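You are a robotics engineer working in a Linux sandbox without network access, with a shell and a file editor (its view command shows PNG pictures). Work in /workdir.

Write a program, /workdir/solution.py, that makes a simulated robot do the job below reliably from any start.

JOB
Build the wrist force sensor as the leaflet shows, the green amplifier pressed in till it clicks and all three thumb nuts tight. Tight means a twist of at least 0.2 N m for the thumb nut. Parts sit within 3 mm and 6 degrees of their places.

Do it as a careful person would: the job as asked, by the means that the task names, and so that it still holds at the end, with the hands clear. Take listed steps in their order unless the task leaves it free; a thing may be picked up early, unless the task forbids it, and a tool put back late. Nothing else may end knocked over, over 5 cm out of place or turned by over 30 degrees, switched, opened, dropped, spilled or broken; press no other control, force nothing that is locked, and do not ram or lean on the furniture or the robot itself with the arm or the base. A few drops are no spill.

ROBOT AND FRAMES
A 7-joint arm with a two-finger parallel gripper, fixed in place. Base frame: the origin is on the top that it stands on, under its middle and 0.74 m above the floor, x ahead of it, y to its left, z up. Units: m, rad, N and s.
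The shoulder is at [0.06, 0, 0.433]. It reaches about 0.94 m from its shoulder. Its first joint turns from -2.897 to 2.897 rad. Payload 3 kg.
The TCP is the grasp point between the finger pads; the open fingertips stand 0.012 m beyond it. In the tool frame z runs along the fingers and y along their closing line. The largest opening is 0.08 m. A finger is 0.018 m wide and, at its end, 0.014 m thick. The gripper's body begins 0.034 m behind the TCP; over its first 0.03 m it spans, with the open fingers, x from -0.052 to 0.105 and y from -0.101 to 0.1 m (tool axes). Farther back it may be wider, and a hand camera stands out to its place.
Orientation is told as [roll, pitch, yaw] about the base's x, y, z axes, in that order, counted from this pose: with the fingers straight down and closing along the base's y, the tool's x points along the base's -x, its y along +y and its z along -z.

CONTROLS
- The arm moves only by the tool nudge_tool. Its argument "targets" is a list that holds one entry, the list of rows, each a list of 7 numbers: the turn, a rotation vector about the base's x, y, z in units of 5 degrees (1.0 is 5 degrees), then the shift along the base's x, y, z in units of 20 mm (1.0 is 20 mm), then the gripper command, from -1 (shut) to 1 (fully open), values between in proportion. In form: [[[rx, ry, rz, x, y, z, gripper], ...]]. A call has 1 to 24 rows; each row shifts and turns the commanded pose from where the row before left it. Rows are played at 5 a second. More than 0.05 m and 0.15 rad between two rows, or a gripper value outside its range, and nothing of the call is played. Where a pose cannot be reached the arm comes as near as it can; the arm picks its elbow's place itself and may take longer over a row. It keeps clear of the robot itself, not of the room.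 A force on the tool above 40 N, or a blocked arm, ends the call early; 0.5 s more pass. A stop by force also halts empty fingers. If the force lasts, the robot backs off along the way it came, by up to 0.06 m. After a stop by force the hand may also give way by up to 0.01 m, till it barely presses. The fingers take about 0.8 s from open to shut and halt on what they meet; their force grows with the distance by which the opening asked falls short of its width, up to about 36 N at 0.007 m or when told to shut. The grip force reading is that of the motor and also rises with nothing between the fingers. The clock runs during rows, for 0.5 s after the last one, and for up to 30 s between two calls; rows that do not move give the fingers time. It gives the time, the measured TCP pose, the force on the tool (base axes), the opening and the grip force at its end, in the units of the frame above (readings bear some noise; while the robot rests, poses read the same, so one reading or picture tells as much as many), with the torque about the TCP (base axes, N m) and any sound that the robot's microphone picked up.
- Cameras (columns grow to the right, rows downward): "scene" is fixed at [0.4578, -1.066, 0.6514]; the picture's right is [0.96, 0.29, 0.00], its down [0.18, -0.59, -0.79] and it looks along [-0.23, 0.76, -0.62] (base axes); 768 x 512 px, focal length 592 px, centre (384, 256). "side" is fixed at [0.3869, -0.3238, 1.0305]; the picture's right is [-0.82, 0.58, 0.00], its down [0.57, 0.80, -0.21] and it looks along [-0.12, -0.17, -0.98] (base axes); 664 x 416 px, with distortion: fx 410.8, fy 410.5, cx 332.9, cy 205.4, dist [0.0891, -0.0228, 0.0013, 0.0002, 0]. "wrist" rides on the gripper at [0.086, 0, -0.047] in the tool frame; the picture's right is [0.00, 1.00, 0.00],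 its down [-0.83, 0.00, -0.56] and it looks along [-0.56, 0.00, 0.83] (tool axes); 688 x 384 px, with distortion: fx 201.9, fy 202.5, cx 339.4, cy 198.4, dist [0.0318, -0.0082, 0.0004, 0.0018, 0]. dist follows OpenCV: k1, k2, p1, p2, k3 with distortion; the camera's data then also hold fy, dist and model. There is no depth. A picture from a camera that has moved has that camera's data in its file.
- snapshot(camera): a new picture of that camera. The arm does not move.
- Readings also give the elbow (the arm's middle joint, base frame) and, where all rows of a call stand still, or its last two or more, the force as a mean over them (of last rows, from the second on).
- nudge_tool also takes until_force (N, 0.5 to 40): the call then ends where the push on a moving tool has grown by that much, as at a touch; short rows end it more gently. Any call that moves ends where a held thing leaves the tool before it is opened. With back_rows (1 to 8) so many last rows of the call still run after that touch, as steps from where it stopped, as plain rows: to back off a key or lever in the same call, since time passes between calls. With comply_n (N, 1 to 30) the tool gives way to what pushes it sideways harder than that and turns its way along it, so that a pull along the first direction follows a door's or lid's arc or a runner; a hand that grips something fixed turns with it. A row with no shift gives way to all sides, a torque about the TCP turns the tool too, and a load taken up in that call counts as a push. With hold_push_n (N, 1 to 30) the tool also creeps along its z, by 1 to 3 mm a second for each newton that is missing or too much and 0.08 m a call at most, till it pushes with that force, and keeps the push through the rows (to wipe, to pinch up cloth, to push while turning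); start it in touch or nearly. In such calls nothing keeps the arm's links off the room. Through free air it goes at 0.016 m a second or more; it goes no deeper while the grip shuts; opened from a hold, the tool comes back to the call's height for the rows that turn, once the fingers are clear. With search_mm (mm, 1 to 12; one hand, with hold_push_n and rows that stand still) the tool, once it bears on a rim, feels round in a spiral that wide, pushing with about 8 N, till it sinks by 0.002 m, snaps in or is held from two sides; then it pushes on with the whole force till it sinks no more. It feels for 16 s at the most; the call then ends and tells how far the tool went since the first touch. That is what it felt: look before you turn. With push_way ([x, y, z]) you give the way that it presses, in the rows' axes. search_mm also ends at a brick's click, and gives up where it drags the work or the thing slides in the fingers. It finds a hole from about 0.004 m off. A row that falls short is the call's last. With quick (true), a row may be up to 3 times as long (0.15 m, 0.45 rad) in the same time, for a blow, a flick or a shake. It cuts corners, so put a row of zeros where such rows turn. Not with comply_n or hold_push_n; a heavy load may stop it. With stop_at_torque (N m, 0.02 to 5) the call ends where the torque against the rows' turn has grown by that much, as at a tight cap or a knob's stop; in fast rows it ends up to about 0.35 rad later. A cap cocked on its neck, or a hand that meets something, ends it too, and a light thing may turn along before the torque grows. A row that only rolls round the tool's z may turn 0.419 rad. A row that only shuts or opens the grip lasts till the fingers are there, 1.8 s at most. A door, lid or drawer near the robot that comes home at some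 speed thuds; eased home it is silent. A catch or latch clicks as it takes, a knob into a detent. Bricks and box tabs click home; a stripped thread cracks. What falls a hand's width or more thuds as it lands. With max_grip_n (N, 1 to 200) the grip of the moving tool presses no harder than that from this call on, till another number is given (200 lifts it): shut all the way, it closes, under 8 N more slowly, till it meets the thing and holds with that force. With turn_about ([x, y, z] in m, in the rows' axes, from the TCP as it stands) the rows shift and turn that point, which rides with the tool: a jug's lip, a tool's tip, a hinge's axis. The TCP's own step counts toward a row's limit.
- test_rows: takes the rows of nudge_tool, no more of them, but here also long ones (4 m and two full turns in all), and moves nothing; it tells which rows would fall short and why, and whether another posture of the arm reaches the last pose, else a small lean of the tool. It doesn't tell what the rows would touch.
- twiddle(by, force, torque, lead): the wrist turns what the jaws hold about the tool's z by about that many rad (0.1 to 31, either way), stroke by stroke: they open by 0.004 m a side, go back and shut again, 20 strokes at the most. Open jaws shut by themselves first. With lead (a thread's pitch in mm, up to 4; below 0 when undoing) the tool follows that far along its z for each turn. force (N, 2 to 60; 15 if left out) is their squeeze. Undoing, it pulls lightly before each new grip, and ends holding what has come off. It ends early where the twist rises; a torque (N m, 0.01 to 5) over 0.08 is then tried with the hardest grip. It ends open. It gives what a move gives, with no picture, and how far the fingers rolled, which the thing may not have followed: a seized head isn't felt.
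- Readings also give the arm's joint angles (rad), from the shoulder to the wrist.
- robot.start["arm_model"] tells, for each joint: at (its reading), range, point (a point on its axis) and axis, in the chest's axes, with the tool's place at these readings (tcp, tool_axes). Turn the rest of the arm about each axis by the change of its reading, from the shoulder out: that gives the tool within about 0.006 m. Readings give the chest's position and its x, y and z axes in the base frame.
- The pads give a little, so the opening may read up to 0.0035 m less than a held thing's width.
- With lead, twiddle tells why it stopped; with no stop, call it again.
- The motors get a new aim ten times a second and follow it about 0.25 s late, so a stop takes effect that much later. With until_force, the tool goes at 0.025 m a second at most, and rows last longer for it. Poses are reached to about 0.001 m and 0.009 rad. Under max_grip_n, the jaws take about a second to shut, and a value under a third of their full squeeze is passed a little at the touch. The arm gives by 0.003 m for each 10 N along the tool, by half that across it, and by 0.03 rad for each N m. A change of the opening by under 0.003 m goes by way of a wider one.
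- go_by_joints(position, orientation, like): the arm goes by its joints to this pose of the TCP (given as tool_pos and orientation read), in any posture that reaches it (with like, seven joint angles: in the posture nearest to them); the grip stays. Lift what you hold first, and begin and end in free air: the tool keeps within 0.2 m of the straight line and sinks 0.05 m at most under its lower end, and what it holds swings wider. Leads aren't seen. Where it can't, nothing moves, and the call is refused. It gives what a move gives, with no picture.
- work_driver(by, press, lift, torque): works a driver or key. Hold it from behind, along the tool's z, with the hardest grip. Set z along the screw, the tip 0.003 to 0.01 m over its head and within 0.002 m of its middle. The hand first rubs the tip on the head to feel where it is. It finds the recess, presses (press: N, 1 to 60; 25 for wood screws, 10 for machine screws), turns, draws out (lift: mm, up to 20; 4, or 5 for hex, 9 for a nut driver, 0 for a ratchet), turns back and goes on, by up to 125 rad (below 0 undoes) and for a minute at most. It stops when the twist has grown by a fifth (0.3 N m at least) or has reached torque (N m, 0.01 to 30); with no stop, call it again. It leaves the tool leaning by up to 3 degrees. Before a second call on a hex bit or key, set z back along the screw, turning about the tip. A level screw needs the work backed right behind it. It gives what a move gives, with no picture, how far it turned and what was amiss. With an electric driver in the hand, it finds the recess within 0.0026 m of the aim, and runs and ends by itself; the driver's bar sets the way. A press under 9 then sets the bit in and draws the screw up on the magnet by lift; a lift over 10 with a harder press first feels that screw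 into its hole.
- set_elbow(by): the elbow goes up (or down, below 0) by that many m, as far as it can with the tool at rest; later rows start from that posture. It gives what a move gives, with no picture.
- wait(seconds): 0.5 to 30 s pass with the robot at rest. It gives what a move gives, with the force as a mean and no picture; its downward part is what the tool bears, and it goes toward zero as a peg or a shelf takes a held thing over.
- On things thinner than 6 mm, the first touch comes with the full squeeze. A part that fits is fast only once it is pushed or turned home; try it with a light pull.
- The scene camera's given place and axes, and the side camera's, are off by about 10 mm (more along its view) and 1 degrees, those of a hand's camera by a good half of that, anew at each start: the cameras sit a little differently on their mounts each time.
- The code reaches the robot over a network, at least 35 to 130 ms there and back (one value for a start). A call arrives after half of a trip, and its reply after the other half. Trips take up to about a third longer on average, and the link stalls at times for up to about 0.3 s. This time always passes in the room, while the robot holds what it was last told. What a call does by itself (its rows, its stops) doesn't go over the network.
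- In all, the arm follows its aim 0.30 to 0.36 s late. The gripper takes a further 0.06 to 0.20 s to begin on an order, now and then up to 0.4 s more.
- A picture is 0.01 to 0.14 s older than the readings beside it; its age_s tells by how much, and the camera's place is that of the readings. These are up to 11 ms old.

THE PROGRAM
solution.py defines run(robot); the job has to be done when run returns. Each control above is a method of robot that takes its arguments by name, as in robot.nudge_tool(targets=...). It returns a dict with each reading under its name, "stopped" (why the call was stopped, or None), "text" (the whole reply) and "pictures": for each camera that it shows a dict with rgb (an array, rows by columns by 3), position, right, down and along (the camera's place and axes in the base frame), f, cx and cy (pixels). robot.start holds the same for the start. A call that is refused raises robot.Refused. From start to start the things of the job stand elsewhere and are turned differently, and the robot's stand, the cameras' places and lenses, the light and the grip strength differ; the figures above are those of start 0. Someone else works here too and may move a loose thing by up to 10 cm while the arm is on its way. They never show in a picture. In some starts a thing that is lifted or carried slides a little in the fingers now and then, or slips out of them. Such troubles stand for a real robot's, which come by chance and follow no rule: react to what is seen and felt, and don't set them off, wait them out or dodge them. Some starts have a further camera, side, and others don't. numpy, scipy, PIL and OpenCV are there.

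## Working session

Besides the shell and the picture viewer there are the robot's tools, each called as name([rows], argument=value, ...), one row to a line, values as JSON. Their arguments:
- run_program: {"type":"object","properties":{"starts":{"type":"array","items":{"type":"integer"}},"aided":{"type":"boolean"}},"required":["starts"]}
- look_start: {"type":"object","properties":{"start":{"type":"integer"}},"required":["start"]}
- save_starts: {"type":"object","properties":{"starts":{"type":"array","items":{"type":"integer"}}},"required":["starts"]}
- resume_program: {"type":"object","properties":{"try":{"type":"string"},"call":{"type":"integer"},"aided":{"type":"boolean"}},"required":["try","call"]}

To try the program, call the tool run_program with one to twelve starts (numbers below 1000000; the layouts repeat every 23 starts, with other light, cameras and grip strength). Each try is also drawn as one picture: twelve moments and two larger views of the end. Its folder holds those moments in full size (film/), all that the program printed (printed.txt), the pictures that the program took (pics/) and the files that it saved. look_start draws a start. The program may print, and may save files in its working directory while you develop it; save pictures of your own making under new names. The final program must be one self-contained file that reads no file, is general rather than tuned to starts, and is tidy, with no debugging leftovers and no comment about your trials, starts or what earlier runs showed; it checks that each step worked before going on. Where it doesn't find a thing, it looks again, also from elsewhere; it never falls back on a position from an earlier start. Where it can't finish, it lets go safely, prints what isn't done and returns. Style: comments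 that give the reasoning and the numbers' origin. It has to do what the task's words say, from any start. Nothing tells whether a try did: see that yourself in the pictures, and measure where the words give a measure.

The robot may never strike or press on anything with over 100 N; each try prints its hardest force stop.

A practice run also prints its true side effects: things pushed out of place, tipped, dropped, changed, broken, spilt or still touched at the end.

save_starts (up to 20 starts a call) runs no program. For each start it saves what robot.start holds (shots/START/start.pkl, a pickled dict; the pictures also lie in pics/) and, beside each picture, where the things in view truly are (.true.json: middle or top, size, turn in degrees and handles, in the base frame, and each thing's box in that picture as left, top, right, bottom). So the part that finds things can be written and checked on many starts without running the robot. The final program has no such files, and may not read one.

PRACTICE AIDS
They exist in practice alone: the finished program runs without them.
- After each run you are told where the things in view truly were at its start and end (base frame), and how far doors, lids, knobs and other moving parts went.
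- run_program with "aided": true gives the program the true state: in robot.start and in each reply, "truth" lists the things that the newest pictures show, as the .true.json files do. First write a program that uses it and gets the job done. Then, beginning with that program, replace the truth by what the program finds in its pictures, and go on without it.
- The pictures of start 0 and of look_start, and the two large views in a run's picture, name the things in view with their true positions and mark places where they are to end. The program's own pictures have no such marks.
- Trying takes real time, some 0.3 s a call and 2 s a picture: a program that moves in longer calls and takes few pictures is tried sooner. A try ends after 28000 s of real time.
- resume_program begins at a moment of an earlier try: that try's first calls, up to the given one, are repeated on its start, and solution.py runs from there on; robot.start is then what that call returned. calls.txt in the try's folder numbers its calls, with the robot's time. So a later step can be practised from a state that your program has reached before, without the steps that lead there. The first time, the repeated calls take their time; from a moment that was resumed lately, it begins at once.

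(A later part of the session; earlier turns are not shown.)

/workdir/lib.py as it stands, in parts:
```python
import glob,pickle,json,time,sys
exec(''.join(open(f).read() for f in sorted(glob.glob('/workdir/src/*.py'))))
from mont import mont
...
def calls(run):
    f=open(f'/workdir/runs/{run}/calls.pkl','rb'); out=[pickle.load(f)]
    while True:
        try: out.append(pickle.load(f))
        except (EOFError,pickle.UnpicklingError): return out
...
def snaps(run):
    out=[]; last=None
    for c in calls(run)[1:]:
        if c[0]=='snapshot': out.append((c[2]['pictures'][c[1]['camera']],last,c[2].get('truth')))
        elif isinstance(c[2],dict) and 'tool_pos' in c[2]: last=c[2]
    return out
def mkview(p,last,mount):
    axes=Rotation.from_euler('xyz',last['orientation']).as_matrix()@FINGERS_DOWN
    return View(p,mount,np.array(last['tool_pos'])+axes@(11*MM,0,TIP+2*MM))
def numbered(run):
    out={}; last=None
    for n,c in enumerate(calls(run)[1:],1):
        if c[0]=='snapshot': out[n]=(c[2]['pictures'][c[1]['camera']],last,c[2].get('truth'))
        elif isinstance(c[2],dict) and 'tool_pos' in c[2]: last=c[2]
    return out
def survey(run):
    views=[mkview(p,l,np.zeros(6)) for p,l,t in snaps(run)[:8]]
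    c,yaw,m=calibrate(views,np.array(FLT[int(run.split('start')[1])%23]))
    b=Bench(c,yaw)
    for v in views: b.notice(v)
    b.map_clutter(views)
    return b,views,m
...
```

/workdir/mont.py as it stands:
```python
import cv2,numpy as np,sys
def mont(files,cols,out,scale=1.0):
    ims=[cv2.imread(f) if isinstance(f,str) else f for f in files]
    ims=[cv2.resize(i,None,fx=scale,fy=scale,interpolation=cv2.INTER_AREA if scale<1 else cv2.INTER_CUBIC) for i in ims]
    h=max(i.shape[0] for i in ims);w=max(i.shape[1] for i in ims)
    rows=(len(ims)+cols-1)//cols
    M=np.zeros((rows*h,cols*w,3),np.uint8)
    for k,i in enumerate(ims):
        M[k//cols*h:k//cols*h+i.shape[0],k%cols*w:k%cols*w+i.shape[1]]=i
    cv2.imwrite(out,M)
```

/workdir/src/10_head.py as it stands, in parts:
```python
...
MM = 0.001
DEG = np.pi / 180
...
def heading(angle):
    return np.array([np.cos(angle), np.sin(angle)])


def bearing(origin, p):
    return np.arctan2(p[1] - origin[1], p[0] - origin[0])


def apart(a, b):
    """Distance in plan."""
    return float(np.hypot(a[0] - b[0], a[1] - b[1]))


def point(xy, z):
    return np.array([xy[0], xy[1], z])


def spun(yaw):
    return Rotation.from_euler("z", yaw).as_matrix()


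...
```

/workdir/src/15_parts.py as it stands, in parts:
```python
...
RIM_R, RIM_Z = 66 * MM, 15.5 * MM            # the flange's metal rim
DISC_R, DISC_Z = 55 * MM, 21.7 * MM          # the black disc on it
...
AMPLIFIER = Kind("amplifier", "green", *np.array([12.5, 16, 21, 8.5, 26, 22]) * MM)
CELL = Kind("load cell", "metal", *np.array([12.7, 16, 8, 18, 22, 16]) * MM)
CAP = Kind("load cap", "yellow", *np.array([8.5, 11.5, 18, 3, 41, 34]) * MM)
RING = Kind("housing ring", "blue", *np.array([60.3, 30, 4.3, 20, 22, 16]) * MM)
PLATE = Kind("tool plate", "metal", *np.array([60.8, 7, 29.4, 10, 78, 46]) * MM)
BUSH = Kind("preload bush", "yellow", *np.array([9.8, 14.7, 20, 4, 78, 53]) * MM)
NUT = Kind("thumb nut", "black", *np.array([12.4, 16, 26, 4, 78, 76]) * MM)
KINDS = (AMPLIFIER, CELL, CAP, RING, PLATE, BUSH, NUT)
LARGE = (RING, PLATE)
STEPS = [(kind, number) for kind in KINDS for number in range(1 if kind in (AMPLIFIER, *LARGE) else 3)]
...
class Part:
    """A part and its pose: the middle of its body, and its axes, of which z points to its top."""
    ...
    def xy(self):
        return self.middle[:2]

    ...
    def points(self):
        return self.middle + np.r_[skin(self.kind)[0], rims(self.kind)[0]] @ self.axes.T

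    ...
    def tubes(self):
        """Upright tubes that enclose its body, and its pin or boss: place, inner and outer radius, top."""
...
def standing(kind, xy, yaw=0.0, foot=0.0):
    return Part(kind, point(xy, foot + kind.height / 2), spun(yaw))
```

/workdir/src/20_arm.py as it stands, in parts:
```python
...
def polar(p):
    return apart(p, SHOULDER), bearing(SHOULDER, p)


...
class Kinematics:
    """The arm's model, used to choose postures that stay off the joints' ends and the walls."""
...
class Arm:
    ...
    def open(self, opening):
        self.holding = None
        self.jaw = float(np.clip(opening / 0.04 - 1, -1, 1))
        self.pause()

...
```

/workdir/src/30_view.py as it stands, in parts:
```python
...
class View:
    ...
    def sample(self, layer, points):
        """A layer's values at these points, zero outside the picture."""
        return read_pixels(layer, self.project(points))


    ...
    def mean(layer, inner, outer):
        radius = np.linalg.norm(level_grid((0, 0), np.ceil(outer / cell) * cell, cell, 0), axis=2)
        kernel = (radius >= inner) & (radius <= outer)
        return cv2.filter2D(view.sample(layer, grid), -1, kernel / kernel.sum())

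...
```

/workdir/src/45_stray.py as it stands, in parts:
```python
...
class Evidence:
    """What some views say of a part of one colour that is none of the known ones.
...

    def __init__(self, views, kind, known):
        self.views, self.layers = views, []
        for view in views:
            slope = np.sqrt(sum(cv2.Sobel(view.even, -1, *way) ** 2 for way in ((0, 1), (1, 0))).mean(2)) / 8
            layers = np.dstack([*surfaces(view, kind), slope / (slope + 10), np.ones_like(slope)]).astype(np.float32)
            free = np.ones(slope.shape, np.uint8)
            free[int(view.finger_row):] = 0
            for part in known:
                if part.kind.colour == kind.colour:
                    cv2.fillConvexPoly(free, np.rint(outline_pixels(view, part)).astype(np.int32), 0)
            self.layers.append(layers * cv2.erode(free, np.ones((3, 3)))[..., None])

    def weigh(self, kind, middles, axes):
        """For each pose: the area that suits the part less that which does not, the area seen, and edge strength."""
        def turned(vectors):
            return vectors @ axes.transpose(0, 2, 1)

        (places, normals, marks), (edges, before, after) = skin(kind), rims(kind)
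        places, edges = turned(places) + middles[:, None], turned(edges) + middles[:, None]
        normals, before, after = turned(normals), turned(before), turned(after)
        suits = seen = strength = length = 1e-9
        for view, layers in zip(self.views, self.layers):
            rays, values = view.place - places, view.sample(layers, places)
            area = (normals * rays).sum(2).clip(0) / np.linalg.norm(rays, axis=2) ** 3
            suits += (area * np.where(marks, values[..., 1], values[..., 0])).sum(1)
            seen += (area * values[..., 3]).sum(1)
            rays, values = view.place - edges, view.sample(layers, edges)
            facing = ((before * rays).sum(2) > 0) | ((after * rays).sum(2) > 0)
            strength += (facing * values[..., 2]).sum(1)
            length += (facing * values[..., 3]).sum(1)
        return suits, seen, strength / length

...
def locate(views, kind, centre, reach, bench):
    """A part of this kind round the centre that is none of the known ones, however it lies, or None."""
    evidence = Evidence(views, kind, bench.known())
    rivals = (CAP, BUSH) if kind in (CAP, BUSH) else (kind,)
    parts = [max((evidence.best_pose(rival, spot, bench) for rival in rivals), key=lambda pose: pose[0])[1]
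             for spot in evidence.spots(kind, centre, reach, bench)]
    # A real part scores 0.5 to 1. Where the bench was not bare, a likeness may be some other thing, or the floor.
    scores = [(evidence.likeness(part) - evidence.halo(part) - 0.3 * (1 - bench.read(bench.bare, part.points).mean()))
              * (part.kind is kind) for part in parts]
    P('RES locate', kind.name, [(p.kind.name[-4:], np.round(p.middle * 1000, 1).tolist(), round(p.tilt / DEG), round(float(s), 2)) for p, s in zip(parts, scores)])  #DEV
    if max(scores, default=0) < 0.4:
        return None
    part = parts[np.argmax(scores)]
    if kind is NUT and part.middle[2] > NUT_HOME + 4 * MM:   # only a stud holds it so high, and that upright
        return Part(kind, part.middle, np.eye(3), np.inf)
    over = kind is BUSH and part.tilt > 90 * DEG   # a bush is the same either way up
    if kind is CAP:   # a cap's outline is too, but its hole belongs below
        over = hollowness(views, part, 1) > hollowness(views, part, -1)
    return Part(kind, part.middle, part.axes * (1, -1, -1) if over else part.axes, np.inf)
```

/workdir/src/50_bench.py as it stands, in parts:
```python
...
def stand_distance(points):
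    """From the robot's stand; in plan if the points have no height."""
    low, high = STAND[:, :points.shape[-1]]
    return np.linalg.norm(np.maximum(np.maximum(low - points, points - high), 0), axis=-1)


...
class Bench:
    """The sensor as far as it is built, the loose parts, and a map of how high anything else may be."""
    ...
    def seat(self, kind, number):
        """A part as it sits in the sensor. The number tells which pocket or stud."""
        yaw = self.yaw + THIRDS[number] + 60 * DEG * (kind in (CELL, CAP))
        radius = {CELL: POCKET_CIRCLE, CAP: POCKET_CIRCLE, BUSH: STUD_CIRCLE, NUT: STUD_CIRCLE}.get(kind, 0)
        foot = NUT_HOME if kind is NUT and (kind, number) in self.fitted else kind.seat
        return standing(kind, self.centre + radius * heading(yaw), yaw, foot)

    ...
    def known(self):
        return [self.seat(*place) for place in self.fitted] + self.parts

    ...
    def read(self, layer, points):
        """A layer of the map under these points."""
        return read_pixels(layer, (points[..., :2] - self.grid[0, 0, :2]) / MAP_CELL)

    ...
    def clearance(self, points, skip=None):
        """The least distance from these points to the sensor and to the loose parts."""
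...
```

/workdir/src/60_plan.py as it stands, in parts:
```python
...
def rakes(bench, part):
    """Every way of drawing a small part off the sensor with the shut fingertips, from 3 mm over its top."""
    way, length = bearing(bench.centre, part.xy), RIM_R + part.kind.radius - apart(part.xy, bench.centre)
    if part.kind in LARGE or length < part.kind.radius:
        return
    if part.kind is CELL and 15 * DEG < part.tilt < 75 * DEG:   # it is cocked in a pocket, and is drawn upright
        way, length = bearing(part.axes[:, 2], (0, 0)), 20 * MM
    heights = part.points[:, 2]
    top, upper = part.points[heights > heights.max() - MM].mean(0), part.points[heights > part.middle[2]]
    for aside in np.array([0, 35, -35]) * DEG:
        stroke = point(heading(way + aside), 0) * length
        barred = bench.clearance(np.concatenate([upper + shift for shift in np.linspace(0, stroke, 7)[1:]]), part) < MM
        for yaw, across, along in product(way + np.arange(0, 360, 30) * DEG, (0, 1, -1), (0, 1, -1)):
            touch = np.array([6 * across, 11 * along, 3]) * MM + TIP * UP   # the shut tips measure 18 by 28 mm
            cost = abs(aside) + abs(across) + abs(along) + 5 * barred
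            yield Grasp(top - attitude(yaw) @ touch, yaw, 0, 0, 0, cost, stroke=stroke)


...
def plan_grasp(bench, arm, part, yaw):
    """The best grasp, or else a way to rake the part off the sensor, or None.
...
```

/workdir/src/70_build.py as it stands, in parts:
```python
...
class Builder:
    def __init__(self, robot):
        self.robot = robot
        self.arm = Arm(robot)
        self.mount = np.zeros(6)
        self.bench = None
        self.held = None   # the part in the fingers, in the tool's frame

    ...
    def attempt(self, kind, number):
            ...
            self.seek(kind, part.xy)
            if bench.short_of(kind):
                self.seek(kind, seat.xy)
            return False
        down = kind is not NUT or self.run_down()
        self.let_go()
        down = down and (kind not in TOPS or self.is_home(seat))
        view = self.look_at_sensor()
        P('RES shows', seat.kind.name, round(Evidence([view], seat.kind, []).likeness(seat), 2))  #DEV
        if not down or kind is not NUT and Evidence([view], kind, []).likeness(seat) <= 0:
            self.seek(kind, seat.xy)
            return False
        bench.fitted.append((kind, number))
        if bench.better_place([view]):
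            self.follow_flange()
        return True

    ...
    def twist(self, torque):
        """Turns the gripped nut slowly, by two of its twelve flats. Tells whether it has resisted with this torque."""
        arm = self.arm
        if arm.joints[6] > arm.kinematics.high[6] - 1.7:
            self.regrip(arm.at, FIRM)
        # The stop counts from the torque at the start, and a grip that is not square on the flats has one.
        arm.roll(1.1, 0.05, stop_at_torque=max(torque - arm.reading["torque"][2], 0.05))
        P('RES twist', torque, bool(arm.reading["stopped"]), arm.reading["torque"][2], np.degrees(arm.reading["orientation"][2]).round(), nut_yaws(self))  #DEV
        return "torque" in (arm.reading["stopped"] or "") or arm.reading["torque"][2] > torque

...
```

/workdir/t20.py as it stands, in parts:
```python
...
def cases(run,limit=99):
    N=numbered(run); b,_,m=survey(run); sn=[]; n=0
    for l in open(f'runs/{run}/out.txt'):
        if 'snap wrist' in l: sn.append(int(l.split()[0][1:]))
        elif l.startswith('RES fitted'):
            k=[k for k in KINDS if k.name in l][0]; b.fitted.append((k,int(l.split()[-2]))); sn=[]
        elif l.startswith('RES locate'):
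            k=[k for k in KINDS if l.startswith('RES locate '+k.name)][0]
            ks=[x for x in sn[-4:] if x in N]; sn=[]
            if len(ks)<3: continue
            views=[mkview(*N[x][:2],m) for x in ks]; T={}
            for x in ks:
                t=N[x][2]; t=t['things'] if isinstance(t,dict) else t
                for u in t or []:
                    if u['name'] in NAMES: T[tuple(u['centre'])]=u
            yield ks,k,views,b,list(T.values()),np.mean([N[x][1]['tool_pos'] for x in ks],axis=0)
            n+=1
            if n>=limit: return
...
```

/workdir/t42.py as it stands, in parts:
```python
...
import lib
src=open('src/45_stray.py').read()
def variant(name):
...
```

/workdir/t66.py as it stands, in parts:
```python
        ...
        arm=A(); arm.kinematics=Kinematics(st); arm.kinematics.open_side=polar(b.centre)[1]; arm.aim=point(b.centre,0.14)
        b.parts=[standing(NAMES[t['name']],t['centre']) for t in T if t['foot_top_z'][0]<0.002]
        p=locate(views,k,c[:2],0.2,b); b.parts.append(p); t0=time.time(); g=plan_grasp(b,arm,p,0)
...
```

run_program(starts=[10,9,2,21], aided=true)

```text
start 10: the program ran to its end; ended at 2922 s after 1693 calls; force stops 0; side effects: none; picture: runs/033_start10/film.png
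truly, at the start (base frame, m): load cell middle [0.086, -0.188, 0.013], turned 99.0 degrees; load cap middle [0.296, -0.282, 0.006], turned 5.0 degrees; preload bush middle [0.38, -0.293, 0.008], turned -156.0 degrees; load cell middle [0.367, -0.386, 0.013], turned 25.0 degrees; load cap middle [0.055, -0.309, 0.006], turned -163.0 degrees; preload bush middle [0.211, -0.202, 0.008], turned -7.0 degrees; load cell middle [0.34, -0.438, 0.013], turned -128.0 degrees; load cap middle [0.333, -0.321, 0.006], turned 4.0 degrees; preload bush middle [0.124, -0.238, 0.008], turned 145.0 degrees; housing ring middle [0.352, -0.548, 0.015], turned 84.0 degrees; tool plate middle [0.114, -0.636, 0.011], turned 100.0 degrees; amplifier module middle [0.138, -0.355, 0.008], turned 109.0 degrees; thumb nut middle [0.285, -0.188, 0.008], turned 60.0 degrees; thumb nut middle [0.295, -0.127, 0.008], turned -8.0 degrees; thumb nut middle [0.21, -0.281, 0.008], turned 70.0 degrees; sensor flange middle [0.235, -0.395, 0.039], turned 90.0 degrees
truly, at the end (base frame, m): load cell middle [0.253, -0.427, 0.028], turned 117.0 degrees; load cap middle [0.253, -0.36, 0.04], turned -41.0 degrees; preload bush middle [0.277, -0.395, 0.061], turned -157.0 degrees; load cell middle [0.196, -0.394, 0.028], turned 12.0 degrees; load cap middle [0.196, -0.394, 0.04], turned -8.0 degrees; preload bush middle [0.214, -0.43, 0.06], turned -40.0 degrees; load cell middle [0.253, -0.361, 0.028], turned -161.0 degrees; load cap middle [0.254, -0.426, 0.04], turned -51.0 degrees; preload bush middle [0.215, -0.358, 0.061], turned 140.0 degrees; housing ring middle [0.234, -0.395, 0.031], turned 53.0 degrees; tool plate middle [0.236, -0.395, 0.057], turned 89.0 degrees; amplifier module middle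 [0.235, -0.394, 0.03], turned 89.0 degrees; thumb nut middle [0.214, -0.358, 0.076], turned -25.0 degrees; thumb nut middle [0.213, -0.431, 0.076], turned -60.0 degrees; thumb nut middle [0.277, -0.395, 0.076], turned 166.0 degrees; sensor flange middle [0.235, -0.394, 0.039], turned 90.0 degrees

start 9: the program ran to its end; ended at 1899 s after 1151 calls; force stops 0; side effects: none; picture: runs/033_start9/film.png
truly, at the start (base frame, m): load cell middle [0.486, -0.362, 0.013], turned -166.0 degrees; load cap middle [0.58, -0.444, 0.006], turned 37.0 degrees; preload bush middle [0.506, -0.461, 0.008], turned 56.0 degrees; load cell middle [0.588, -0.346, 0.013], turned -94.0 degrees; load cap middle [0.505, -0.226, 0.006], turned 171.0 degrees; preload bush middle [0.438, -0.389, 0.008], turned -86.0 degrees; load cell middle [0.359, -0.426, 0.013], turned 51.0 degrees; load cap middle [0.393, -0.182, 0.006], turned 153.0 degrees; preload bush middle [0.45, -0.19, 0.008], turned -11.0 degrees; housing ring middle [0.174, -0.378, 0.015], turned -11.0 degrees; tool plate middle [0.178, -0.217, 0.011], turned -75.0 degrees; amplifier module middle [0.32, -0.092, 0.008], turned 74.0 degrees; thumb nut middle [0.693, -0.307, 0.008], turned 133.0 degrees; thumb nut middle [0.497, -0.102, 0.008], turned 179.0 degrees; thumb nut middle [0.64, -0.38, 0.008], turned -161.0 degrees; force sensor leaflet middle [0.448, 0.054, 0.133], turned -2.0 degrees
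truly, at the end (base frame, m): load cell middle [0.356, -0.246, 0.029], turned 178.0 degrees; load cap middle [0.322, -0.303, 0.041], turned 37.0 degrees; preload bush middle [0.392, -0.264, 0.061], turned -128.0 degrees; load cell middle [0.322, -0.303, 0.029], turned -118.0 degrees; load cap middle [0.356, -0.246, 0.041], turned 170.0 degrees; preload bush middle [0.323, -0.355, 0.01], turned -92.0 degrees; load cell middle [0.388, -0.303, 0.029], turned 49.0 degrees; load cap middle [0.389, -0.303, 0.04], turned -160.0 degrees; preload bush middle [0.355, -0.327, 0.061], turned -12.0 degrees; housing ring middle [0.354, -0.284, 0.031], turned 74.0 degrees; tool plate middle [0.356, -0.286, 0.057], turned -120.0 degrees; amplifier module middle [0.355, -0.285, 0.03], turned 90.0 degrees; thumb nut middle [0.693, -0.307, 0.008], turned 133.0 degrees; thumb nut middle [0.497, -0.102, 0.008], turned 179.0 degrees; thumb nut middle [0.64, -0.38, 0.008], turned -161.0 degrees; sensor flange middle [0.355, -0.285, 0.039], turned 0.0 degrees
Not done, as the hand cannot get at the preload bush: preload bush 3, thumb nut 1, thumb nut 2, thumb nut 3, tightening.

start 2: the program ran to its end; ended at 786 s after 484 calls; force stops 0; side effects: none; picture: runs/033_start2/film.png
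truly, at the start (base frame, m): load cell middle [0.273, 0.11, 0.013], turned -50.0 degrees; load cap middle [0.237, 0.361, 0.006], turned 81.0 degrees; preload bush middle [0.284, 0.185, 0.008], turned -168.0 degrees; load cell middle [0.234, 0.29, 0.013], turned 97.0 degrees; load cap middle [0.357, 0.394, 0.006], turned 29.0 degrees; preload bush middle [0.437, 0.362, 0.008], turned 87.0 degrees; load cell middle [0.289, 0.302, 0.013], turned 107.0 degrees; load cap middle [0.139, 0.253, 0.006], turned -48.0 degrees; preload bush middle [0.335, 0.142, 0.008], turned -2.0 degrees; housing ring middle [0.566, 0.356, 0.015], turned -13.0 degrees; tool plate middle [0.553, 0.18, 0.011], turned -172.0 degrees; amplifier module middle [0.385, 0.06, 0.008], turned -165.0 degrees; thumb nut middle [0.423, 0.111, 0.008], turned -170.0 degrees; thumb nut middle [0.074, 0.381, 0.008], turned 87.0 degrees; thumb nut middle [0.311, 0.376, 0.008], turned 176.0 degrees; sensor flange middle [0.395, 0.235, 0.039], turned 180.0 degrees
truly, at the end (base frame, m): load cell middle [0.428, 0.254, 0.029], turned -54.0 degrees; load cap middle [0.351, 0.173, 0.009], turned -34.0 degrees; preload bush middle [0.235, 0.33, 0.008], turned -169.0 degrees; load cell middle [0.396, 0.197, 0.029], turned 118.0 degrees; load cap middle [0.362, 0.254, 0.041], turned 1.0 degrees; preload bush middle [0.437, 0.362, 0.008], turned 87.0 degrees; load cell middle [0.362, 0.254, 0.029], turned 106.0 degrees; load cap middle [0.396, 0.198, 0.041], turned 132.0 degrees; preload bush middle [0.491, 0.067, 0.008], turned -2.0 degrees; housing ring middle [0.566, 0.356, 0.015], turned -13.0 degrees; tool plate middle [0.553, 0.18, 0.011], turned -172.0 degrees; amplifier module middle [0.395, 0.235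, 0.03], turned -180.0 degrees; thumb nut middle [0.423, 0.111, 0.008], turned -170.0 degrees; thumb nut middle [0.074, 0.381, 0.008], turned 87.0 degrees; thumb nut middle [0.311, 0.376, 0.008], turned 176.0 degrees; sensor flange middle [0.395, 0.235, 0.039], turned 180.0 degrees
Not done, as the hand cannot get at the load cap: load cap 3, housing ring 1, tool plate 1, preload bush 1, preload bush 2, preload bush 3, thumb nut 1, thumb nut 2, thumb nut 3, tightening.

start 21: the program ran to its end; ended at 3204 s after 1774 calls; force stops 1, the hardest at 40 N; side effects: none; picture: runs/033_start21/film.png
truly, at the start (base frame, m): load cell middle [0.636, -0.38, 0.013], turned 39.0 degrees; load cap middle [0.487, -0.167, 0.006], turned -30.0 degrees; preload bush middle [0.416, -0.105, 0.008], turned -133.0 degrees; load cell middle [0.46, -0.43, 0.013], turned 37.0 degrees; load cap middle [0.404, -0.449, 0.006], turned -42.0 degrees; preload bush middle [0.36, -0.389, 0.008], turned 135.0 degrees; load cell middle [0.531, -0.298, 0.013], turned 76.0 degrees; load cap middle [0.418, -0.383, 0.006], turned 161.0 degrees; preload bush middle [0.487, -0.306, 0.008], turned -56.0 degrees; housing ring middle [0.191, -0.368, 0.015], turned -3.0 degrees; tool plate middle [0.139, -0.193, 0.011], turned 26.0 degrees; amplifier module middle [0.755, -0.282, 0.008], turned -82.0 degrees; thumb nut middle [0.497, -0.369, 0.008], turned 88.0 degrees; thumb nut middle [0.273, -0.165, 0.008], turned -105.0 degrees; thumb nut middle [0.584, -0.414, 0.008], turned 15.0 degrees; sensor flange middle [0.355, -0.285, 0.039], turned 0.0 degrees
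truly, at the end (base frame, m): load cell middle [0.322, -0.303, 0.028], turned 22.0 degrees; load cap middle [0.323, -0.303, 0.04], turned -46.0 degrees; preload bush middle [0.319, -0.263, 0.061], turned -139.0 degrees; load cell middle [0.354, -0.247, 0.028], turned 38.0 degrees; load cap middle [0.354, -0.246, 0.04], turned -42.0 degrees; preload bush middle [0.355, -0.327, 0.061], turned 163.0 degrees; load cell middle [0.387, -0.303, 0.028], turned 76.0 degrees; load cap middle [0.388, -0.303, 0.04], turned 143.0 degrees; preload bush middle [0.392, -0.264, 0.06], turned -61.0 degrees; housing ring middle [0.354, -0.285, 0.031], turned 46.0 degrees; tool plate middle [0.354, -0.284, 0.057], turned 119.0 degrees; amplifier module middle [0.355, -0.285, 0.03], turned -90.0 degrees; thumb nut middle [0.355, -0.327, 0.076], turned -78.0 degrees; thumb nut middle [0.318, -0.264, 0.076], turned -100.0 degrees; thumb nut middle [0.391, -0.264, 0.076], turned 84.0 degrees; sensor flange middle [0.355, -0.285, 0.039], turned 0.0 degrees
```

```bash
cd /workdir; for r in 10 9 2 21; do echo == $r; grep '^RES' runs/033_start$r/out.txt | grep 'step.*rake\|step.*sensor\|RES raked\|truth\|force rake False\|DROPP\|put down' | cut -c5-100 | sed 's/found.*\]//; s/yaw.*//' | head -60; done; grep -n "above 40\|40 N" runs/033_start21/out.txt | cut -c1-300
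```

```text
== 10
put down [  91. -509.   33.] [ 90. -25.]
DROPPED load cell [ 207. -499.   67.] 223.3
truth [0.135, -0.506, 0.013] tilt 0 
---- step load cap 0 rake
DROPPED load cap [ 246. -364.   96.] 349.1
truth [0.2, -0.372, 0.028] tilt 0 
raked [-27.  18.   0.] [-26.7  17.2  -2. ] [ 0.4 -0.2 -0.1] None
truth [0.149, -0.34, 0.006] tilt 180 
put down [ 369. -226.   15.] [-50.  50.]
truth [0.366, -0.221, 0.009] tilt 90 
put down [ 366. -223.   15.] [-50.  50.]
truth [0.367, -0.224, 0.006] tilt 0 
---- step load cap 1 rake
DROPPED load cap [ 202. -399.   95.] 656.7
truth [0.232, -0.426, 0.028] tilt 180 
raked [ -3. -43.   0.] [ -3.  -42.5  -3.7] [ 0.7 -1.   0. ] None
truth [0.23, -0.455, 0.025] tilt 146 
raked [ -1. -14.   0.] [  0.1 -14.1 -14.6] [-0.5 -0.4  0. ] None
truth [0.237, -0.481, 0.009] tilt 90 
put down [  94. -510.   15.] [-44.  50.]
truth [0.095, -0.513, 0.006] tilt 0 
---- step load cap 2 rake
DROPPED load cap [ 254. -419.   95.] 935.8
truth [0.264, -0.398, 0.028] tilt 0 
raked [ 35. -30.   0.] [ 34.2 -30.1  -8.9] [ 0.2 -0.8 -0.4] None
truth [0.269, -0.405, 0.028] tilt 0 
raked [ 25. -31.   0.] [ 25.  -30.3  -3.3] [0.9 0.5 0.8] None
truth [0.277, -0.414, 0.028] tilt 0 
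raked [ 26. -12.   0.] [ 25.7 -11.7  -2.7] [0.1 0.1 0.7] None
truth [0.282, -0.416, 0.028] tilt 0 
raked [21. -9.  0.] [19.7 -9.4 -8.5] [0.  0.4 0.7] None
truth [0.325, -0.439, 0.006] tilt 180 
put down [  85. -515.   15.] [-122.   50.]
truth [0.087, -0.509, 0.009] tilt 90 
DROPPED load cap [  97. -492.   54.] 1285.0
truth [0.092, -0.5, 0.009] tilt 90 
put down [  86. -514.   15.] [-123.   50.]
truth [0.089, -0.509, 0.006] tilt 0 
---- step housing ring 0 sensor
DROPPED housing ring [ 259. -492.  123.] 1439.8
truth [0.254, -0.433, 0.032] tilt 17 
put down [  33. -504.   36.] [-59.   0.]
truth [0.081, -0.476, 0.015] tilt 0 
---- step thumb nut 0 rake
DROPPED thumb nut [ 253. -425.  134.] 1758.8
truth [0.253, -0.425, 0.061] tilt 0 
raked [ 22. -37.   0.] [ 21.5 -37.8  -3.5] [-0.1 -0.2  0.3] None
truth [0.276, -0.461, 0.012] tilt 44 
put down [ 345. -542.   18.] [-67.   0.]
truth [0.346, -0.548, 0.008] tilt 0 
---- step thumb nut 1 rake
DROPPED thumb nut [ 203. -379.   92.] 2128.5
truth [0.203, -0.379, 0.062] tilt 1 
raked [-38.  18.   0.] [-37.   17.3  -3.4] [-0.5  0.1  1.2] None
truth [0.113, -0.346, 0.008] tilt 180 
put down [  89. -524.   18.] [-98.  50.]
truth [0.081, -0.516, 0.013] tilt 90 
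put down [  86. -523.   15.] [-120.   50.]
truth [0.089, -0.517, 0.008] tilt 0 
== 9
---- step load cell 0 rake
truth [0.41, -0.427, 0.013] tilt 0 
DROPPED load cell [ 387. -306.   66.] 189.3
truth [0.388, -0.303, 0.029] tilt 0 
---- step load cell 1 rake
DROPPED load cell [ 347. -245.   66.] 258.3
truth [0.347, -0.245, 0.035] tilt 0 
raked [-7. 37.  0.] [-7.3 37.3 -6.7] [-0.6 -0.4 -0.4] None
truth [0.335, -0.184, 0.011] tilt 137 
put down [ 561. -174.   21.] [ 78. -25.]
truth [0.565, -0.155, 0.013] tilt 90 
put down [ 561. -173.   18.] [-103.   50.]
truth [0.563, -0.168, 0.013] tilt 0 
---- step load cell 2 rake
DROPPED load cell [ 319. -297.   68.] 725.2
truth [0.322, -0.304, 0.029] tilt 0 
---- step housing ring 0 sensor
DROPPED housing ring [ 270. -301.  123.] 917.8
truth [0.331, -0.302, 0.04] tilt 27 
put down [ 507. -326.   40.] [-42. -25.]
truth [0.548, -0.286, 0.015] tilt 0 
---- step preload bush 0 rake
DROPPED preload bush [ 330. -312.   95.] 1115.2
truth [0.33, -0.311, 0.061] tilt 0 
raked [-27. -28.   0.] [-27.3 -27.9  -1.6] [-0.3 -0.3  0.2] None
truth [0.321, -0.32, 0.061] tilt 0 
raked [-19. -19.   0.] [-19.  -19.   -2.4] [0.3 0.2 0.1] None
truth [0.319, -0.32, 0.061] tilt 0 
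raked [-18. -18.   0.] [-18.6 -18.6  -2.2] [ 0.8 -1.5  3.4] None
---- step preload bush 1 rake
DROPPED preload bush [ 389. -299.   86.] 1480.2
truth [0.389, -0.299, 0.061] tilt 0 
raked [ 36. -15.   0.] [ 36.6 -14.6  -2.6] [-0.1  0.   0.3] None
truth [0.4, -0.302, 0.061] tilt 0 
raked [ 26. -10.   0.] [25.9 -9.5 -2.6] [ 1.  -0.4  1.3] None
truth [0.467, -0.376, 0.009] tilt 90 
put down [ 502. -410.   20.] [115. -25.]
truth [0.494, -0.394, 0.009] tilt 90 
put down [ 510. -388.   18.] [73. 50.]
truth [0.508, -0.393, 0.008] tilt 180 
---- step preload bush 2 rake
truth [0.323, -0.355, 0.01] tilt 90 
== 2
---- step load cell 0 rake
DROPPED load cell [359. 250.  67.] 105.3
truth [0.362, 0.254, 0.029] tilt 0 
---- step load cell 1 rake
DROPPED load cell [400. 196.  66.] 217.1
truth [0.394, 0.197, 0.029] tilt 0 
---- step load cell 2 rake
DROPPED load cell [430. 255.  67.] 297.1
truth [0.428, 0.254, 0.029] tilt 0 
---- step load cap 0 rake
DROPPED load cap [370. 252.  74.] 364.2
truth [0.378, 0.327, 0.006] tilt 0 
---- step load cap 1 rake
DROPPED load cap [390. 203.  95.] 497.8
truth [0.372, 0.202, 0.028] tilt 0 
raked [-20. -28.   0.] [-18.7 -27.   -3. ] [0.1 0.7 0.9] None
truth [0.366, 0.193, 0.028] tilt 0 
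raked [-14. -19.   0.] [-13.7 -18.2  -3.4] [-0.6  0.5  0.3] None
truth [0.351, 0.173, 0.009] tilt 90 
put down [180. 357.  18.] [-90. -25.]
---- step load cap 2 rake
put down [492.  67.  17.] [30.  0.]
put down [236. 331.  17.] [30.  0.]
== 21
---- step housing ring 0 sensor
DROPPED housing ring [ 386. -302.  124.] 369.8
truth [0.317, -0.307, 0.033] tilt 19 
put down [ 578. -199.   39.] [-106.    0.]
truth [0.522, -0.183, 0.015] tilt 0 
---- step tool plate 0 sensor
put down [ 532. -183.   25.] [125. -25.]
DROPPED tool plate [ 384. -273.  111.] 583.1
truth [0.461, -0.312, 0.035] tilt 25 
put down [ 528. -183.   25.] [-156.   40.]
truth [0.531, -0.181, 0.011] tilt 0 
---- step preload bush 1 rake
DROPPED preload bush [ 361. -250.   97.] 827.0
truth [0.524, -0.312, 0.008] tilt 0 
truth [0.361, -0.251, 0.061] tilt 0 
put down [ 499. -165.   17.] [115.   0.]
truth [0.499, -0.164, 0.008] tilt 0 
---- step thumb nut 0 rake
DROPPED thumb nut [ 328. -309.   96.] 1128.6
truth [0.328, -0.308, 0.061] tilt 0 
raked [-32. -28.   0.] [-32.8 -28.5  -7.4] [-0.1  0.2 -0.4] None
truth [0.288, -0.345, 0.008] tilt 180 
put down [ 211. -409.   18.] [152.  50.]
truth [0.217, -0.41, 0.013] tilt 90 
truth [0.552, -0.342, 0.008] tilt 0 
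put down [ 490. -414.   17.] [-141.    0.]
truth [0.491, -0.413, 0.013] tilt 90 
put down [ 640. -312.   16.] [41. 50.]
truth [0.637, -0.312, 0.008] tilt 0 
---- step thumb nut 1 rake
DROPPED thumb nut [ 356. -250.   97.] 1761.5
truth [0.357, -0.249, 0.062] tilt 1 
raked [ 2. 43.  0.] [ 1.1 42.2 -5.8] [0.4 0.1 0.3] None
truth [0.358, -0.241, 0.062] tilt 1 
raked [ 3. 35.  0.] [ 2.4 35.  -2.1] [0.3 1.6 2.6] None
truth [0.358, -0.16, 0.008] tilt 180 
put down [ 499. -174.   21.] [ 90. -25.]
truth [0.498, -0.168, 0.013] tilt 90 
put down [ 522. -206.   17.] [-117.    0.]
truth [0.523, -0.203, 0.013] tilt 90 
put down [ 528. -213.   15.] [108.  50.]
truth [0.53, -0.218, 0.008] tilt 0 
---- step thumb nut 2 rake
DROPPED thumb nut [ 351. -251.  102.] 2386.4
truth [0.351, -0.25, 0.062] tilt 1 
raked [-5. 43.  0.] [-4.2 44.3 -8.4] [-0.2  0.3  0.3] None
truth [0.352, -0.248, 0.062] tilt 1 
raked [-3. 42.  0.] [-1.9 19.1 -2.4] [-0.2  0.1 -0.6] stopped in row 8: the force on the tool ch
truth [0.354, -0.246, 0.062] tilt 1 
raked [-1. 39.  0.] [-1.3 38.8 -3.4] [-0.6  0.4  0.2] None
truth [0.355, -0.245, 0.062] tilt 1 
raked [ 0. 38.  0.] [-0.1 38.2 -3.5] [ 0.2  0.8 -0.4] None
truth [0.357, -0.241, 0.062] tilt 1 
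raked [ 2. 35.  0.] [ 1.8 35.3  0.4] [-0.1  0.4  2.7] None
truth [0.316, -0.212, 0.008] tilt 0 
put down [ 495. -161.   22.] [131.  50.]
truth [0.506, -0.173, 0.008] tilt 0 
417: #324 nudge 583.1 (323) [383.8, -272.9, 111.0] [0.2, 0.2, -99.7] F [0.06, 0.08, 1.26] w 0.0 q [-0.6, 0.4, -0.0, 2.6, 0.2, 0.1, 0.9] STOP stopped in row 1: the force on the tool passed its limit at 40 N (the readings are from after the stop); the commanded pose is now the measured one
```

```bash
cd /workdir; python - <<'E'
f='src/60_plan.py'; s=open(f).read()
old=s[s.index('    """Every way of drawing a small part off the sensor'):s.index("    if part.kind is CELL and 15 * DEG")]
s=s.replace(old,'''    """Every way of drawing a small part clear of the sensor with the shut fingertips, from 3 mm over its top."""
    way, gap = bearing(bench.centre, part.xy), apart(part.xy, bench.centre) - RIM_R - part.kind.radius
    length = max(30 * MM, 10 * MM - gap)
    if part.kind in LARGE or gap > 30 * MM:
        return
''')
open(f,'w').write(s)
E
cat > t67.py <<'E'
from lib import *
import lib,collections
lib.P=lambda *a:None
rng=np.random.default_rng(int(sys.argv[1]))
class A: pass
for run in sys.argv[2:]:
    b,_,m=survey(run); st=calls(run)[0]
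    arm=A(); arm.kinematics=Kinematics(st); arm.kinematics.open_side=polar(b.centre)[1]; arm.aim=point(b.centre,0.14)
    allparts=list(b.parts); res=collections.defaultdict(list)
    for kind,step in ((CELL,2),(CAP,5),(BUSH,10),(NUT,14)):
      for zone,(g0,g1) in (('rim',(0,0.004)),('near',(0.004,0.03)),('far',(0.03,0.14))):
        b.fitted=list(STEPS[:step]); left={k for k,_ in STEPS[step:]}
        b.parts=[p for p in allparts if p.kind in left and p.kind is not kind]; n=0
        while n<10:
            ax=spun(rng.uniform(-4,4))@Rotation.from_euler('y',90*DEG).as_matrix()
            p=Part(kind,point(b.centre+(RIM_R+kind.radius+rng.uniform(g0,g1))*heading(rng.uniform(-np.pi,np.pi)),kind.radius),ax)
            if b.clearance(p.points)<=0 and zone!='rim' or stand_distance(p.points).min()<0.002 or b.read(b.bare,p.points).mean()<0.9: continue
            b.parts.append(p); g=plan_grasp(b,arm,p,0.0); b.parts.remove(p); n+=1
            res[kind.name[-4:]+' '+zone].append('X' if not g else '.' if g.stroke is None else 'r')
            if not g: print('   X',kind.name,zone,p.xy.round(3),'stand',stand_distance(p.xy).round(3),'clear',round(b.clearance(p.points),3))
    print(run,b.centre.round(3),{k:''.join(sorted(v)) for k,v in res.items()},flush=True)
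E
timeout 570 python t67.py 0 032_start10 > e0.txt & timeout 570 python t67.py 1 033_start2 > e1.txt; wait; cat e0.txt e1.txt
```

```text
   X load cap far [ 0.237 -0.188] stand 0.105 clear 0.014
   X load cap far [ 0.306 -0.548] stand 0.443 clear 0.001
   X preload bush far [ 0.219 -0.257] stand 0.142 clear 0.002
032_start10 [ 0.235 -0.395] {'cell rim': '.....rrrrr', 'cell near': '.........r', 'cell far': '..........', ' cap rim': '.rrrrrrrrr', ' cap near': '........rr', ' cap far': '........XX', 'bush rim': '...rrrrrrr', 'bush near': '..........', 'bush far': '.........X', ' nut rim': '..rrrrrrrr', ' nut near': '.......rrr', ' nut far': '..........'}
   X load cell far [0.335 0.403] stand 0.277 clear 0.001
   X load cell far [0.33  0.401] stand 0.271 clear 0.005
   X load cap far [0.528 0.376] stand 0.42 clear 0.002
033_start2 [0.396 0.235] {'cell rim': '.....rrrrr', 'cell near': '.........r', 'cell far': '........XX', ' cap rim': 'rrrrrrrrrr', ' cap near': '........rr', ' cap far': '.........X', 'bush rim': '...rrrrrrr', 'bush near': '.......rrr', 'bush far': '..........', ' nut rim': '....rrrrrr', ' nut near': '.......rrr', ' nut far': '..........'}
```

```bash
cd /workdir; cat prep.py; grep -n "RES truth \[0.351, 0.173" -B3 runs/033_start2/out.txt | cut -c1-140; grep -n "RES fitted" runs/033_start2/out.txt | tail -3;  grep -n "RES truth \[0.323, -0.355" -B3 runs/033_start9/out.txt | cut -c1-140; grep "RES fitted" runs/033_start9/out.txt | tail -2; grep -n "RES raked \[-18. -18." -A70 runs/033_start9/out.txt | grep RES | cut -c1-250
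```

```text
# prep.py RUN NFITTED : saves the bench of that run for a resumed try
from lib import *
run,n=sys.argv[1],int(sys.argv[2])
P=lambda *a:None
b,views,m=survey(run)
C=calls(run); fl=None
d={k:v for k,v in b.__dict__.items() if k not in('parts','fitted','failed')}
left=[k for k,_ in STEPS[n:]]
d['_parts']=[(KINDS.index(p.kind),p.xy) for p in b.parts if p.kind in left]
d['_n']=n; d['_mount']=m
pickle.dump(d,open(f'/workdir/bench_{int(run.split("start")[1])}.pkl','wb')); print(d['centre'],d['yaw'],d['_parts'])
499-RES locate load cap [(' cap', [351.2, 174.6, 10.1], 65, 0.85), (' cap', [351.2, 174.5, 10.1], 65, 0.85), (' cap', [372.1, 209.2, 73.4], 
500-RES hollow 1 [ 0.06 -0.12]
501-RES hollow -1 []
502:RES truth [0.351, 0.173, 0.009] tilt 90 yaw -34.0 found [0.3512 0.1745 0.0101] 65
259:RES fitted load cell 2 333.9
364:RES fitted load cap 0 469.1
556:RES fitted load cap 1 728.3
1372- #1149 wait 1894.7 (1267) [355.2, -330.9, 144.9] [-0.1, -0.2, 126.6] F [0.25, -0.22, -0.08] w 25.4 q [-0.9, 0.3, 0.0, 2.6, -0.0, 0.2, -
1373- #1150 snap wrist
1374-RES locate preload bush [('bush', [323.0, -354.5, 9.8], 90, 0.88), (' cap', [356.5, -340.8, 61.5], 90, -0.0)]
1375:RES truth [0.323, -0.355, 0.01] tilt 90 yaw -92.0 found [ 0.323  -0.3545  0.0098] 90
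RES fitted preload bush 0 1454.3
RES fitted preload bush 1 1810.9
935:RES raked [-18. -18.   0.] [-18.6 -18.6  -2.2] [ 0.8 -1.5  3.4] None
949-RES recentre 4 [-0.82 -0.78 -0.01] 0.86 0.87
963-RES locate preload bush [(' cap', [323.1, -354.4, 10.2], 55, 0.0)]
977-RES locate preload bush [('bush', [323.3, -354.6, 10.0], 92, 0.62), ('bush', [50.5, -211.4, 10.2], 94, 0.15), ('bush', [47.2, -226.2, 12.2], 47, 0.29), ('bush', [42.6, -236.6, 12.2], 48, 0.18)]
991-RES locate preload bush [('bush', [323.4, -354.9, 10.0], 87, 0.12)]
1005-RES locate preload bush [('bush', [323.3, -355.2, 9.8], 90, 0.29), ('bush', [33.7, -233.2, 9.7], 90, 0.07), ('bush', [44.3, -228.8, 12.0], 137, 0.19), ('bush', [33.8, -218.5, 9.8], 90, 0.08)]
```

```bash
cd /workdir; cp -r src src_v7; cat > t68.py <<'E'
# builds a regression set from the close looks that ended in a 'RES truth' line or missed
from lib import *
import lib,re
lib.P=lambda *a:None
NAMES={'amplifier module':AMPLIFIER,'load cell':CELL,'load cap':CAP,'housing ring':RING,'tool plate':PLATE,'preload bush':BUSH,'thumb nut':NUT}
import os; os.makedirs('cs',exist_ok=True)
for run in sys.argv[1:]:
    N=numbered(run); b,_,m=survey(run); sn=[]
    for l in open(f'runs/{run}/out.txt'):
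        if 'snap wrist' in l: sn.append(int(l.split()[0][1:]))
        elif l.startswith('RES fitted'):
            k=[k for k in KINDS if k.name in l][0]; b.fitted.append((k,int(l.split()[-2]))); sn=[]
        elif l.startswith('RES recentre'): sn=[]
        elif l.startswith('RES locate'):
            k=[k for k in KINDS if l.startswith('RES locate '+k.name)][0]
            ks=[x for x in sn[-4:] if x in N]; sn=[]
            if len(ks)<3: continue
            c=np.mean([N[x][1]['tool_pos'] for x in ks],axis=0); T={}
            for x in ks:
                t=N[x][2]; t=t['things'] if isinstance(t,dict) else t
                for u in t or []:
                    if u['name'] in NAMES: T[(u['name'],round(u['centre'][0]/0.008),round(u['centre'][1]/0.008))]=u
            T=list(T.values())
            fit_=lambda t:any(kk is NAMES[t['name']] and np.linalg.norm(b.seat(kk,n).middle-t['centre'])<0.007 for kk,n in b.fitted)
            T=[t for t in T if not fit_(t)]
            mine=[t for t in T if NAMES[t['name']] is k]
            if not mine: continue
            tgt=min(mine,key=lambda t:apart(t['centre'],c)-0.1*(t['tilt']>10))
            if apart(tgt['centre'],c)>0.19: continue
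            o=dict(run=run,n=ks[0],kind=KINDS.index(k),c=c,tgt=tgt,mount=m,pics=[N[x][:2] for x in ks],fitted=[(KINDS.index(kk),n) for kk,n in b.fitted],
              parts=[(KINDS.index(NAMES[t['name']]),t['centre']) for t in T if t is not tgt and t['foot_top_z'][0]<0.002 and apart(t['centre'],tgt['centre'])>0.01],
              bench={kk:v for kk,v in b.__dict__.items() if kk not in('parts','fitted','failed')})
            o['pics']=[(p,{x:l[x] for x in('tool_pos','orientation')}) for p,l in o['pics']]
            pickle.dump(o,open(f'cs/{run}_{ks[0]:04d}.pkl','wb'))
E
python t68.py 032_start10 032_start2 032_start21 033_start10 & python t68.py 032_start9 033_start9 033_start2 033_start21; wait; ls cs | wc -l
cat > t40.py <<'E'
from lib import *
import lib
lib.P=lambda *a:None
FILES=sorted(glob.glob('/workdir/cs/*.pkl'))
def load(o):
    b=Bench(o['bench']['centre'],o['bench']['yaw']); b.__dict__.update(o['bench'])
    b.fitted=[(KINDS[k],n) for k,n in o['fitted']]; b.parts=[standing(KINDS[k],c) for k,c in o['parts']]
    return [mkview(p,l,o['mount']) for p,l in o['pics']],b,KINDS[o['kind']]
def verdict(o,p,k):
    if p is None: return 'None'
    t=o['tgt']; dt=abs(p.tilt/DEG-t['tilt'])
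    if k is BUSH: dt=min(dt,abs(180-p.tilt/DEG-t['tilt']))
    far=o['c'][2]>0.25 or apart(o['c'],t['centre'])>0.055
    if apart(p.xy,t['centre'])>(0.02 if far else 0.0025+0.003*(k is CELL and t['tilt']>20)): return 'off %.0f'%(apart(p.xy,t['centre'])*1000)
    if dt>12 and not far: return 'tilt %d/%d'%(p.tilt/DEG,t['tilt'])
    return ''
if __name__=='__main__':
    t0=time.time(); n=0
    for i,f in enumerate(FILES):
        o=pickle.load(open(f,'rb'))
        if len(sys.argv)>2 and apart(o['tgt']['centre'],o['bench']['centre'])>0.12: continue
        n+=1
        if len(sys.argv)>1 and sys.argv[1]!='all' and n%2!=int(sys.argv[1]): continue
        views,b,k=load(o); p=locate(views,k,o['c'][:2],0.2 if o['c'][2]<0.25 else 0.33,b); v=verdict(o,p,k)
        if v: print(i,o['run'][1:],o['n'],k.name,o['tgt']['centre'],o['tgt']['tilt'],'z%.2f d%.2f'%(o['c'][2],apart(o['c'],o['tgt']['centre'])),v,flush=True)
    print('done',n,round(time.time()-t0))
E
python - <<'E'
f='src/45_stray.py'; s=open(f).read()
s=s.replace('''    def __init__(self, views, kind, known):
        self.views, self.layers = views, []
''','''    def __init__(self, views, kind, known=(), tubes=()):
        self.views, self.layers = views, []
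        self.screens = [(xy, outer, top) for xy, _, outer, top in tubes if outer >= DISC_R]
''')
s=s.replace('''    def weigh(self, kind, middles, axes):''','''    def read(self, view, layers, points):
        """The layers at these points; zero where the sensor or a large part hides them from this view."""
        values, rays = view.sample(layers, points), view.place - points
        for xy, radius, top in self.screens:
            if apart(xy, points[0, 0]) < radius + 0.08:
                offset, rise = points[..., :2] - xy, (top - points[..., 2:]).clip(0)
                beyond = offset + rays[..., :2] * rise / rays[..., 2:]
                values[((offset ** 2).sum(2) > radius ** 2) & ((beyond ** 2).sum(2) < radius ** 2)] = 0
        return values

    def weigh(self, kind, middles, axes):''')
s=s.replace("rays, values = view.place - places, view.sample(layers, places)","rays, values = view.place - places, self.read(view, layers, places)")
s=s.replace("rays, values = view.place - edges, view.sample(layers, edges)","rays, values = view.place - edges, self.read(view, layers, edges)")
s=s.replace("evidence = Evidence(views, kind, bench.known())","evidence = Evidence(views, kind, bench.known(), bench.tubes())")
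open(f,'w').write(s)
f='src/70_build.py'; s=open(f).read()
s=s.replace("Evidence([view], seat.kind, [])","Evidence([view], seat.kind)").replace("Evidence([view], kind, [])","Evidence([view], kind)")
open(f,'w').write(s)
E
sed 's#/workdir/src/#/workdir/src_v7/#' lib.py > /tmp/lib.py; cp t40.py mont.py /tmp/
(cd /tmp; timeout 520 python t40.py all near > /workdir/e0.txt) & timeout 520 python t40.py all near > e1.txt; wait; echo OLD; cat e0.txt; echo NEW; cat e1.txt
```

```text
173
OLD
12 32_start21 232 load cell [0.322, -0.304, 0.029] 0 z0.14 d0.00 off 4
37 32_start21 1236 thumb nut [0.389, -0.315, 0.061] 0 z0.15 d0.00 tilt 179/0
82 33_start10 1092 thumb nut [0.276, -0.461, 0.012] 44 z0.14 d0.04 None
95 33_start21 354 tool plate [0.461, -0.312, 0.035] 25 z0.14 d0.00 off 3
102 33_start21 650 thumb nut [0.328, -0.308, 0.061] 0 z0.14 d0.00 tilt 169/0
122 33_start21 1515 thumb nut [0.316, -0.212, 0.008] 0 z0.14 d0.05 None
124 33_start21 1541 thumb nut [0.316, -0.212, 0.008] 0 z0.14 d0.02 tilt 150/0
126 33_start2 91 load cell [0.362, 0.254, 0.029] 0 z0.14 d0.00 None
128 33_start2 117 load cell [0.362, 0.254, 0.029] 0 z0.14 d0.00 None
135 33_start2 401 load cap [0.351, 0.173, 0.009] 90 z0.14 d0.03 tilt 65/90
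139 33_start9 182 load cell [0.347, -0.245, 0.035] 0 z0.15 d0.01 None
141 33_start9 208 load cell [0.347, -0.245, 0.035] 0 z0.14 d0.00 None
143 33_start9 234 load cell [0.347, -0.245, 0.035] 0 z0.15 d0.00 None
144 33_start9 247 load cell [0.347, -0.245, 0.035] 0 z0.31 d0.13 None
157 33_start9 790 preload bush [0.323, -0.355, 0.01] 90 z0.14 d0.04 None
159 33_start9 816 preload bush [0.323, -0.355, 0.01] 90 z0.14 d0.00 None
160 33_start9 829 preload bush [0.323, -0.355, 0.01] 90 z0.31 d0.08 None
163 33_start9 863 preload bush [0.323, -0.355, 0.01] 90 z0.15 d0.00 None
164 33_start9 924 preload bush [0.323, -0.355, 0.01] 90 z0.15 d0.09 off 87
165 33_start9 956 preload bush [0.323, -0.355, 0.01] 90 z0.15 d0.09 off 94
166 33_start9 988 preload bush [0.323, -0.355, 0.01] 90 z0.15 d0.09 None
170 33_start9 1107 preload bush [0.323, -0.355, 0.01] 90 z0.31 d0.08 None
done 116 410
NEW
12 32_start21 232 load cell [0.322, -0.304, 0.029] 0 z0.14 d0.00 off 4
29 32_start21 980 thumb nut [0.38, -0.309, 0.061] 0 z0.15 d0.00 tilt 167/0
37 32_start21 1236 thumb nut [0.389, -0.315, 0.061] 0 z0.15 d0.00 tilt 179/0
73 33_start10 676 load cap [0.282, -0.416, 0.028] 0 z0.14 d0.01 tilt 71/0
95 33_start21 354 tool plate [0.461, -0.312, 0.035] 25 z0.14 d0.00 off 3
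```

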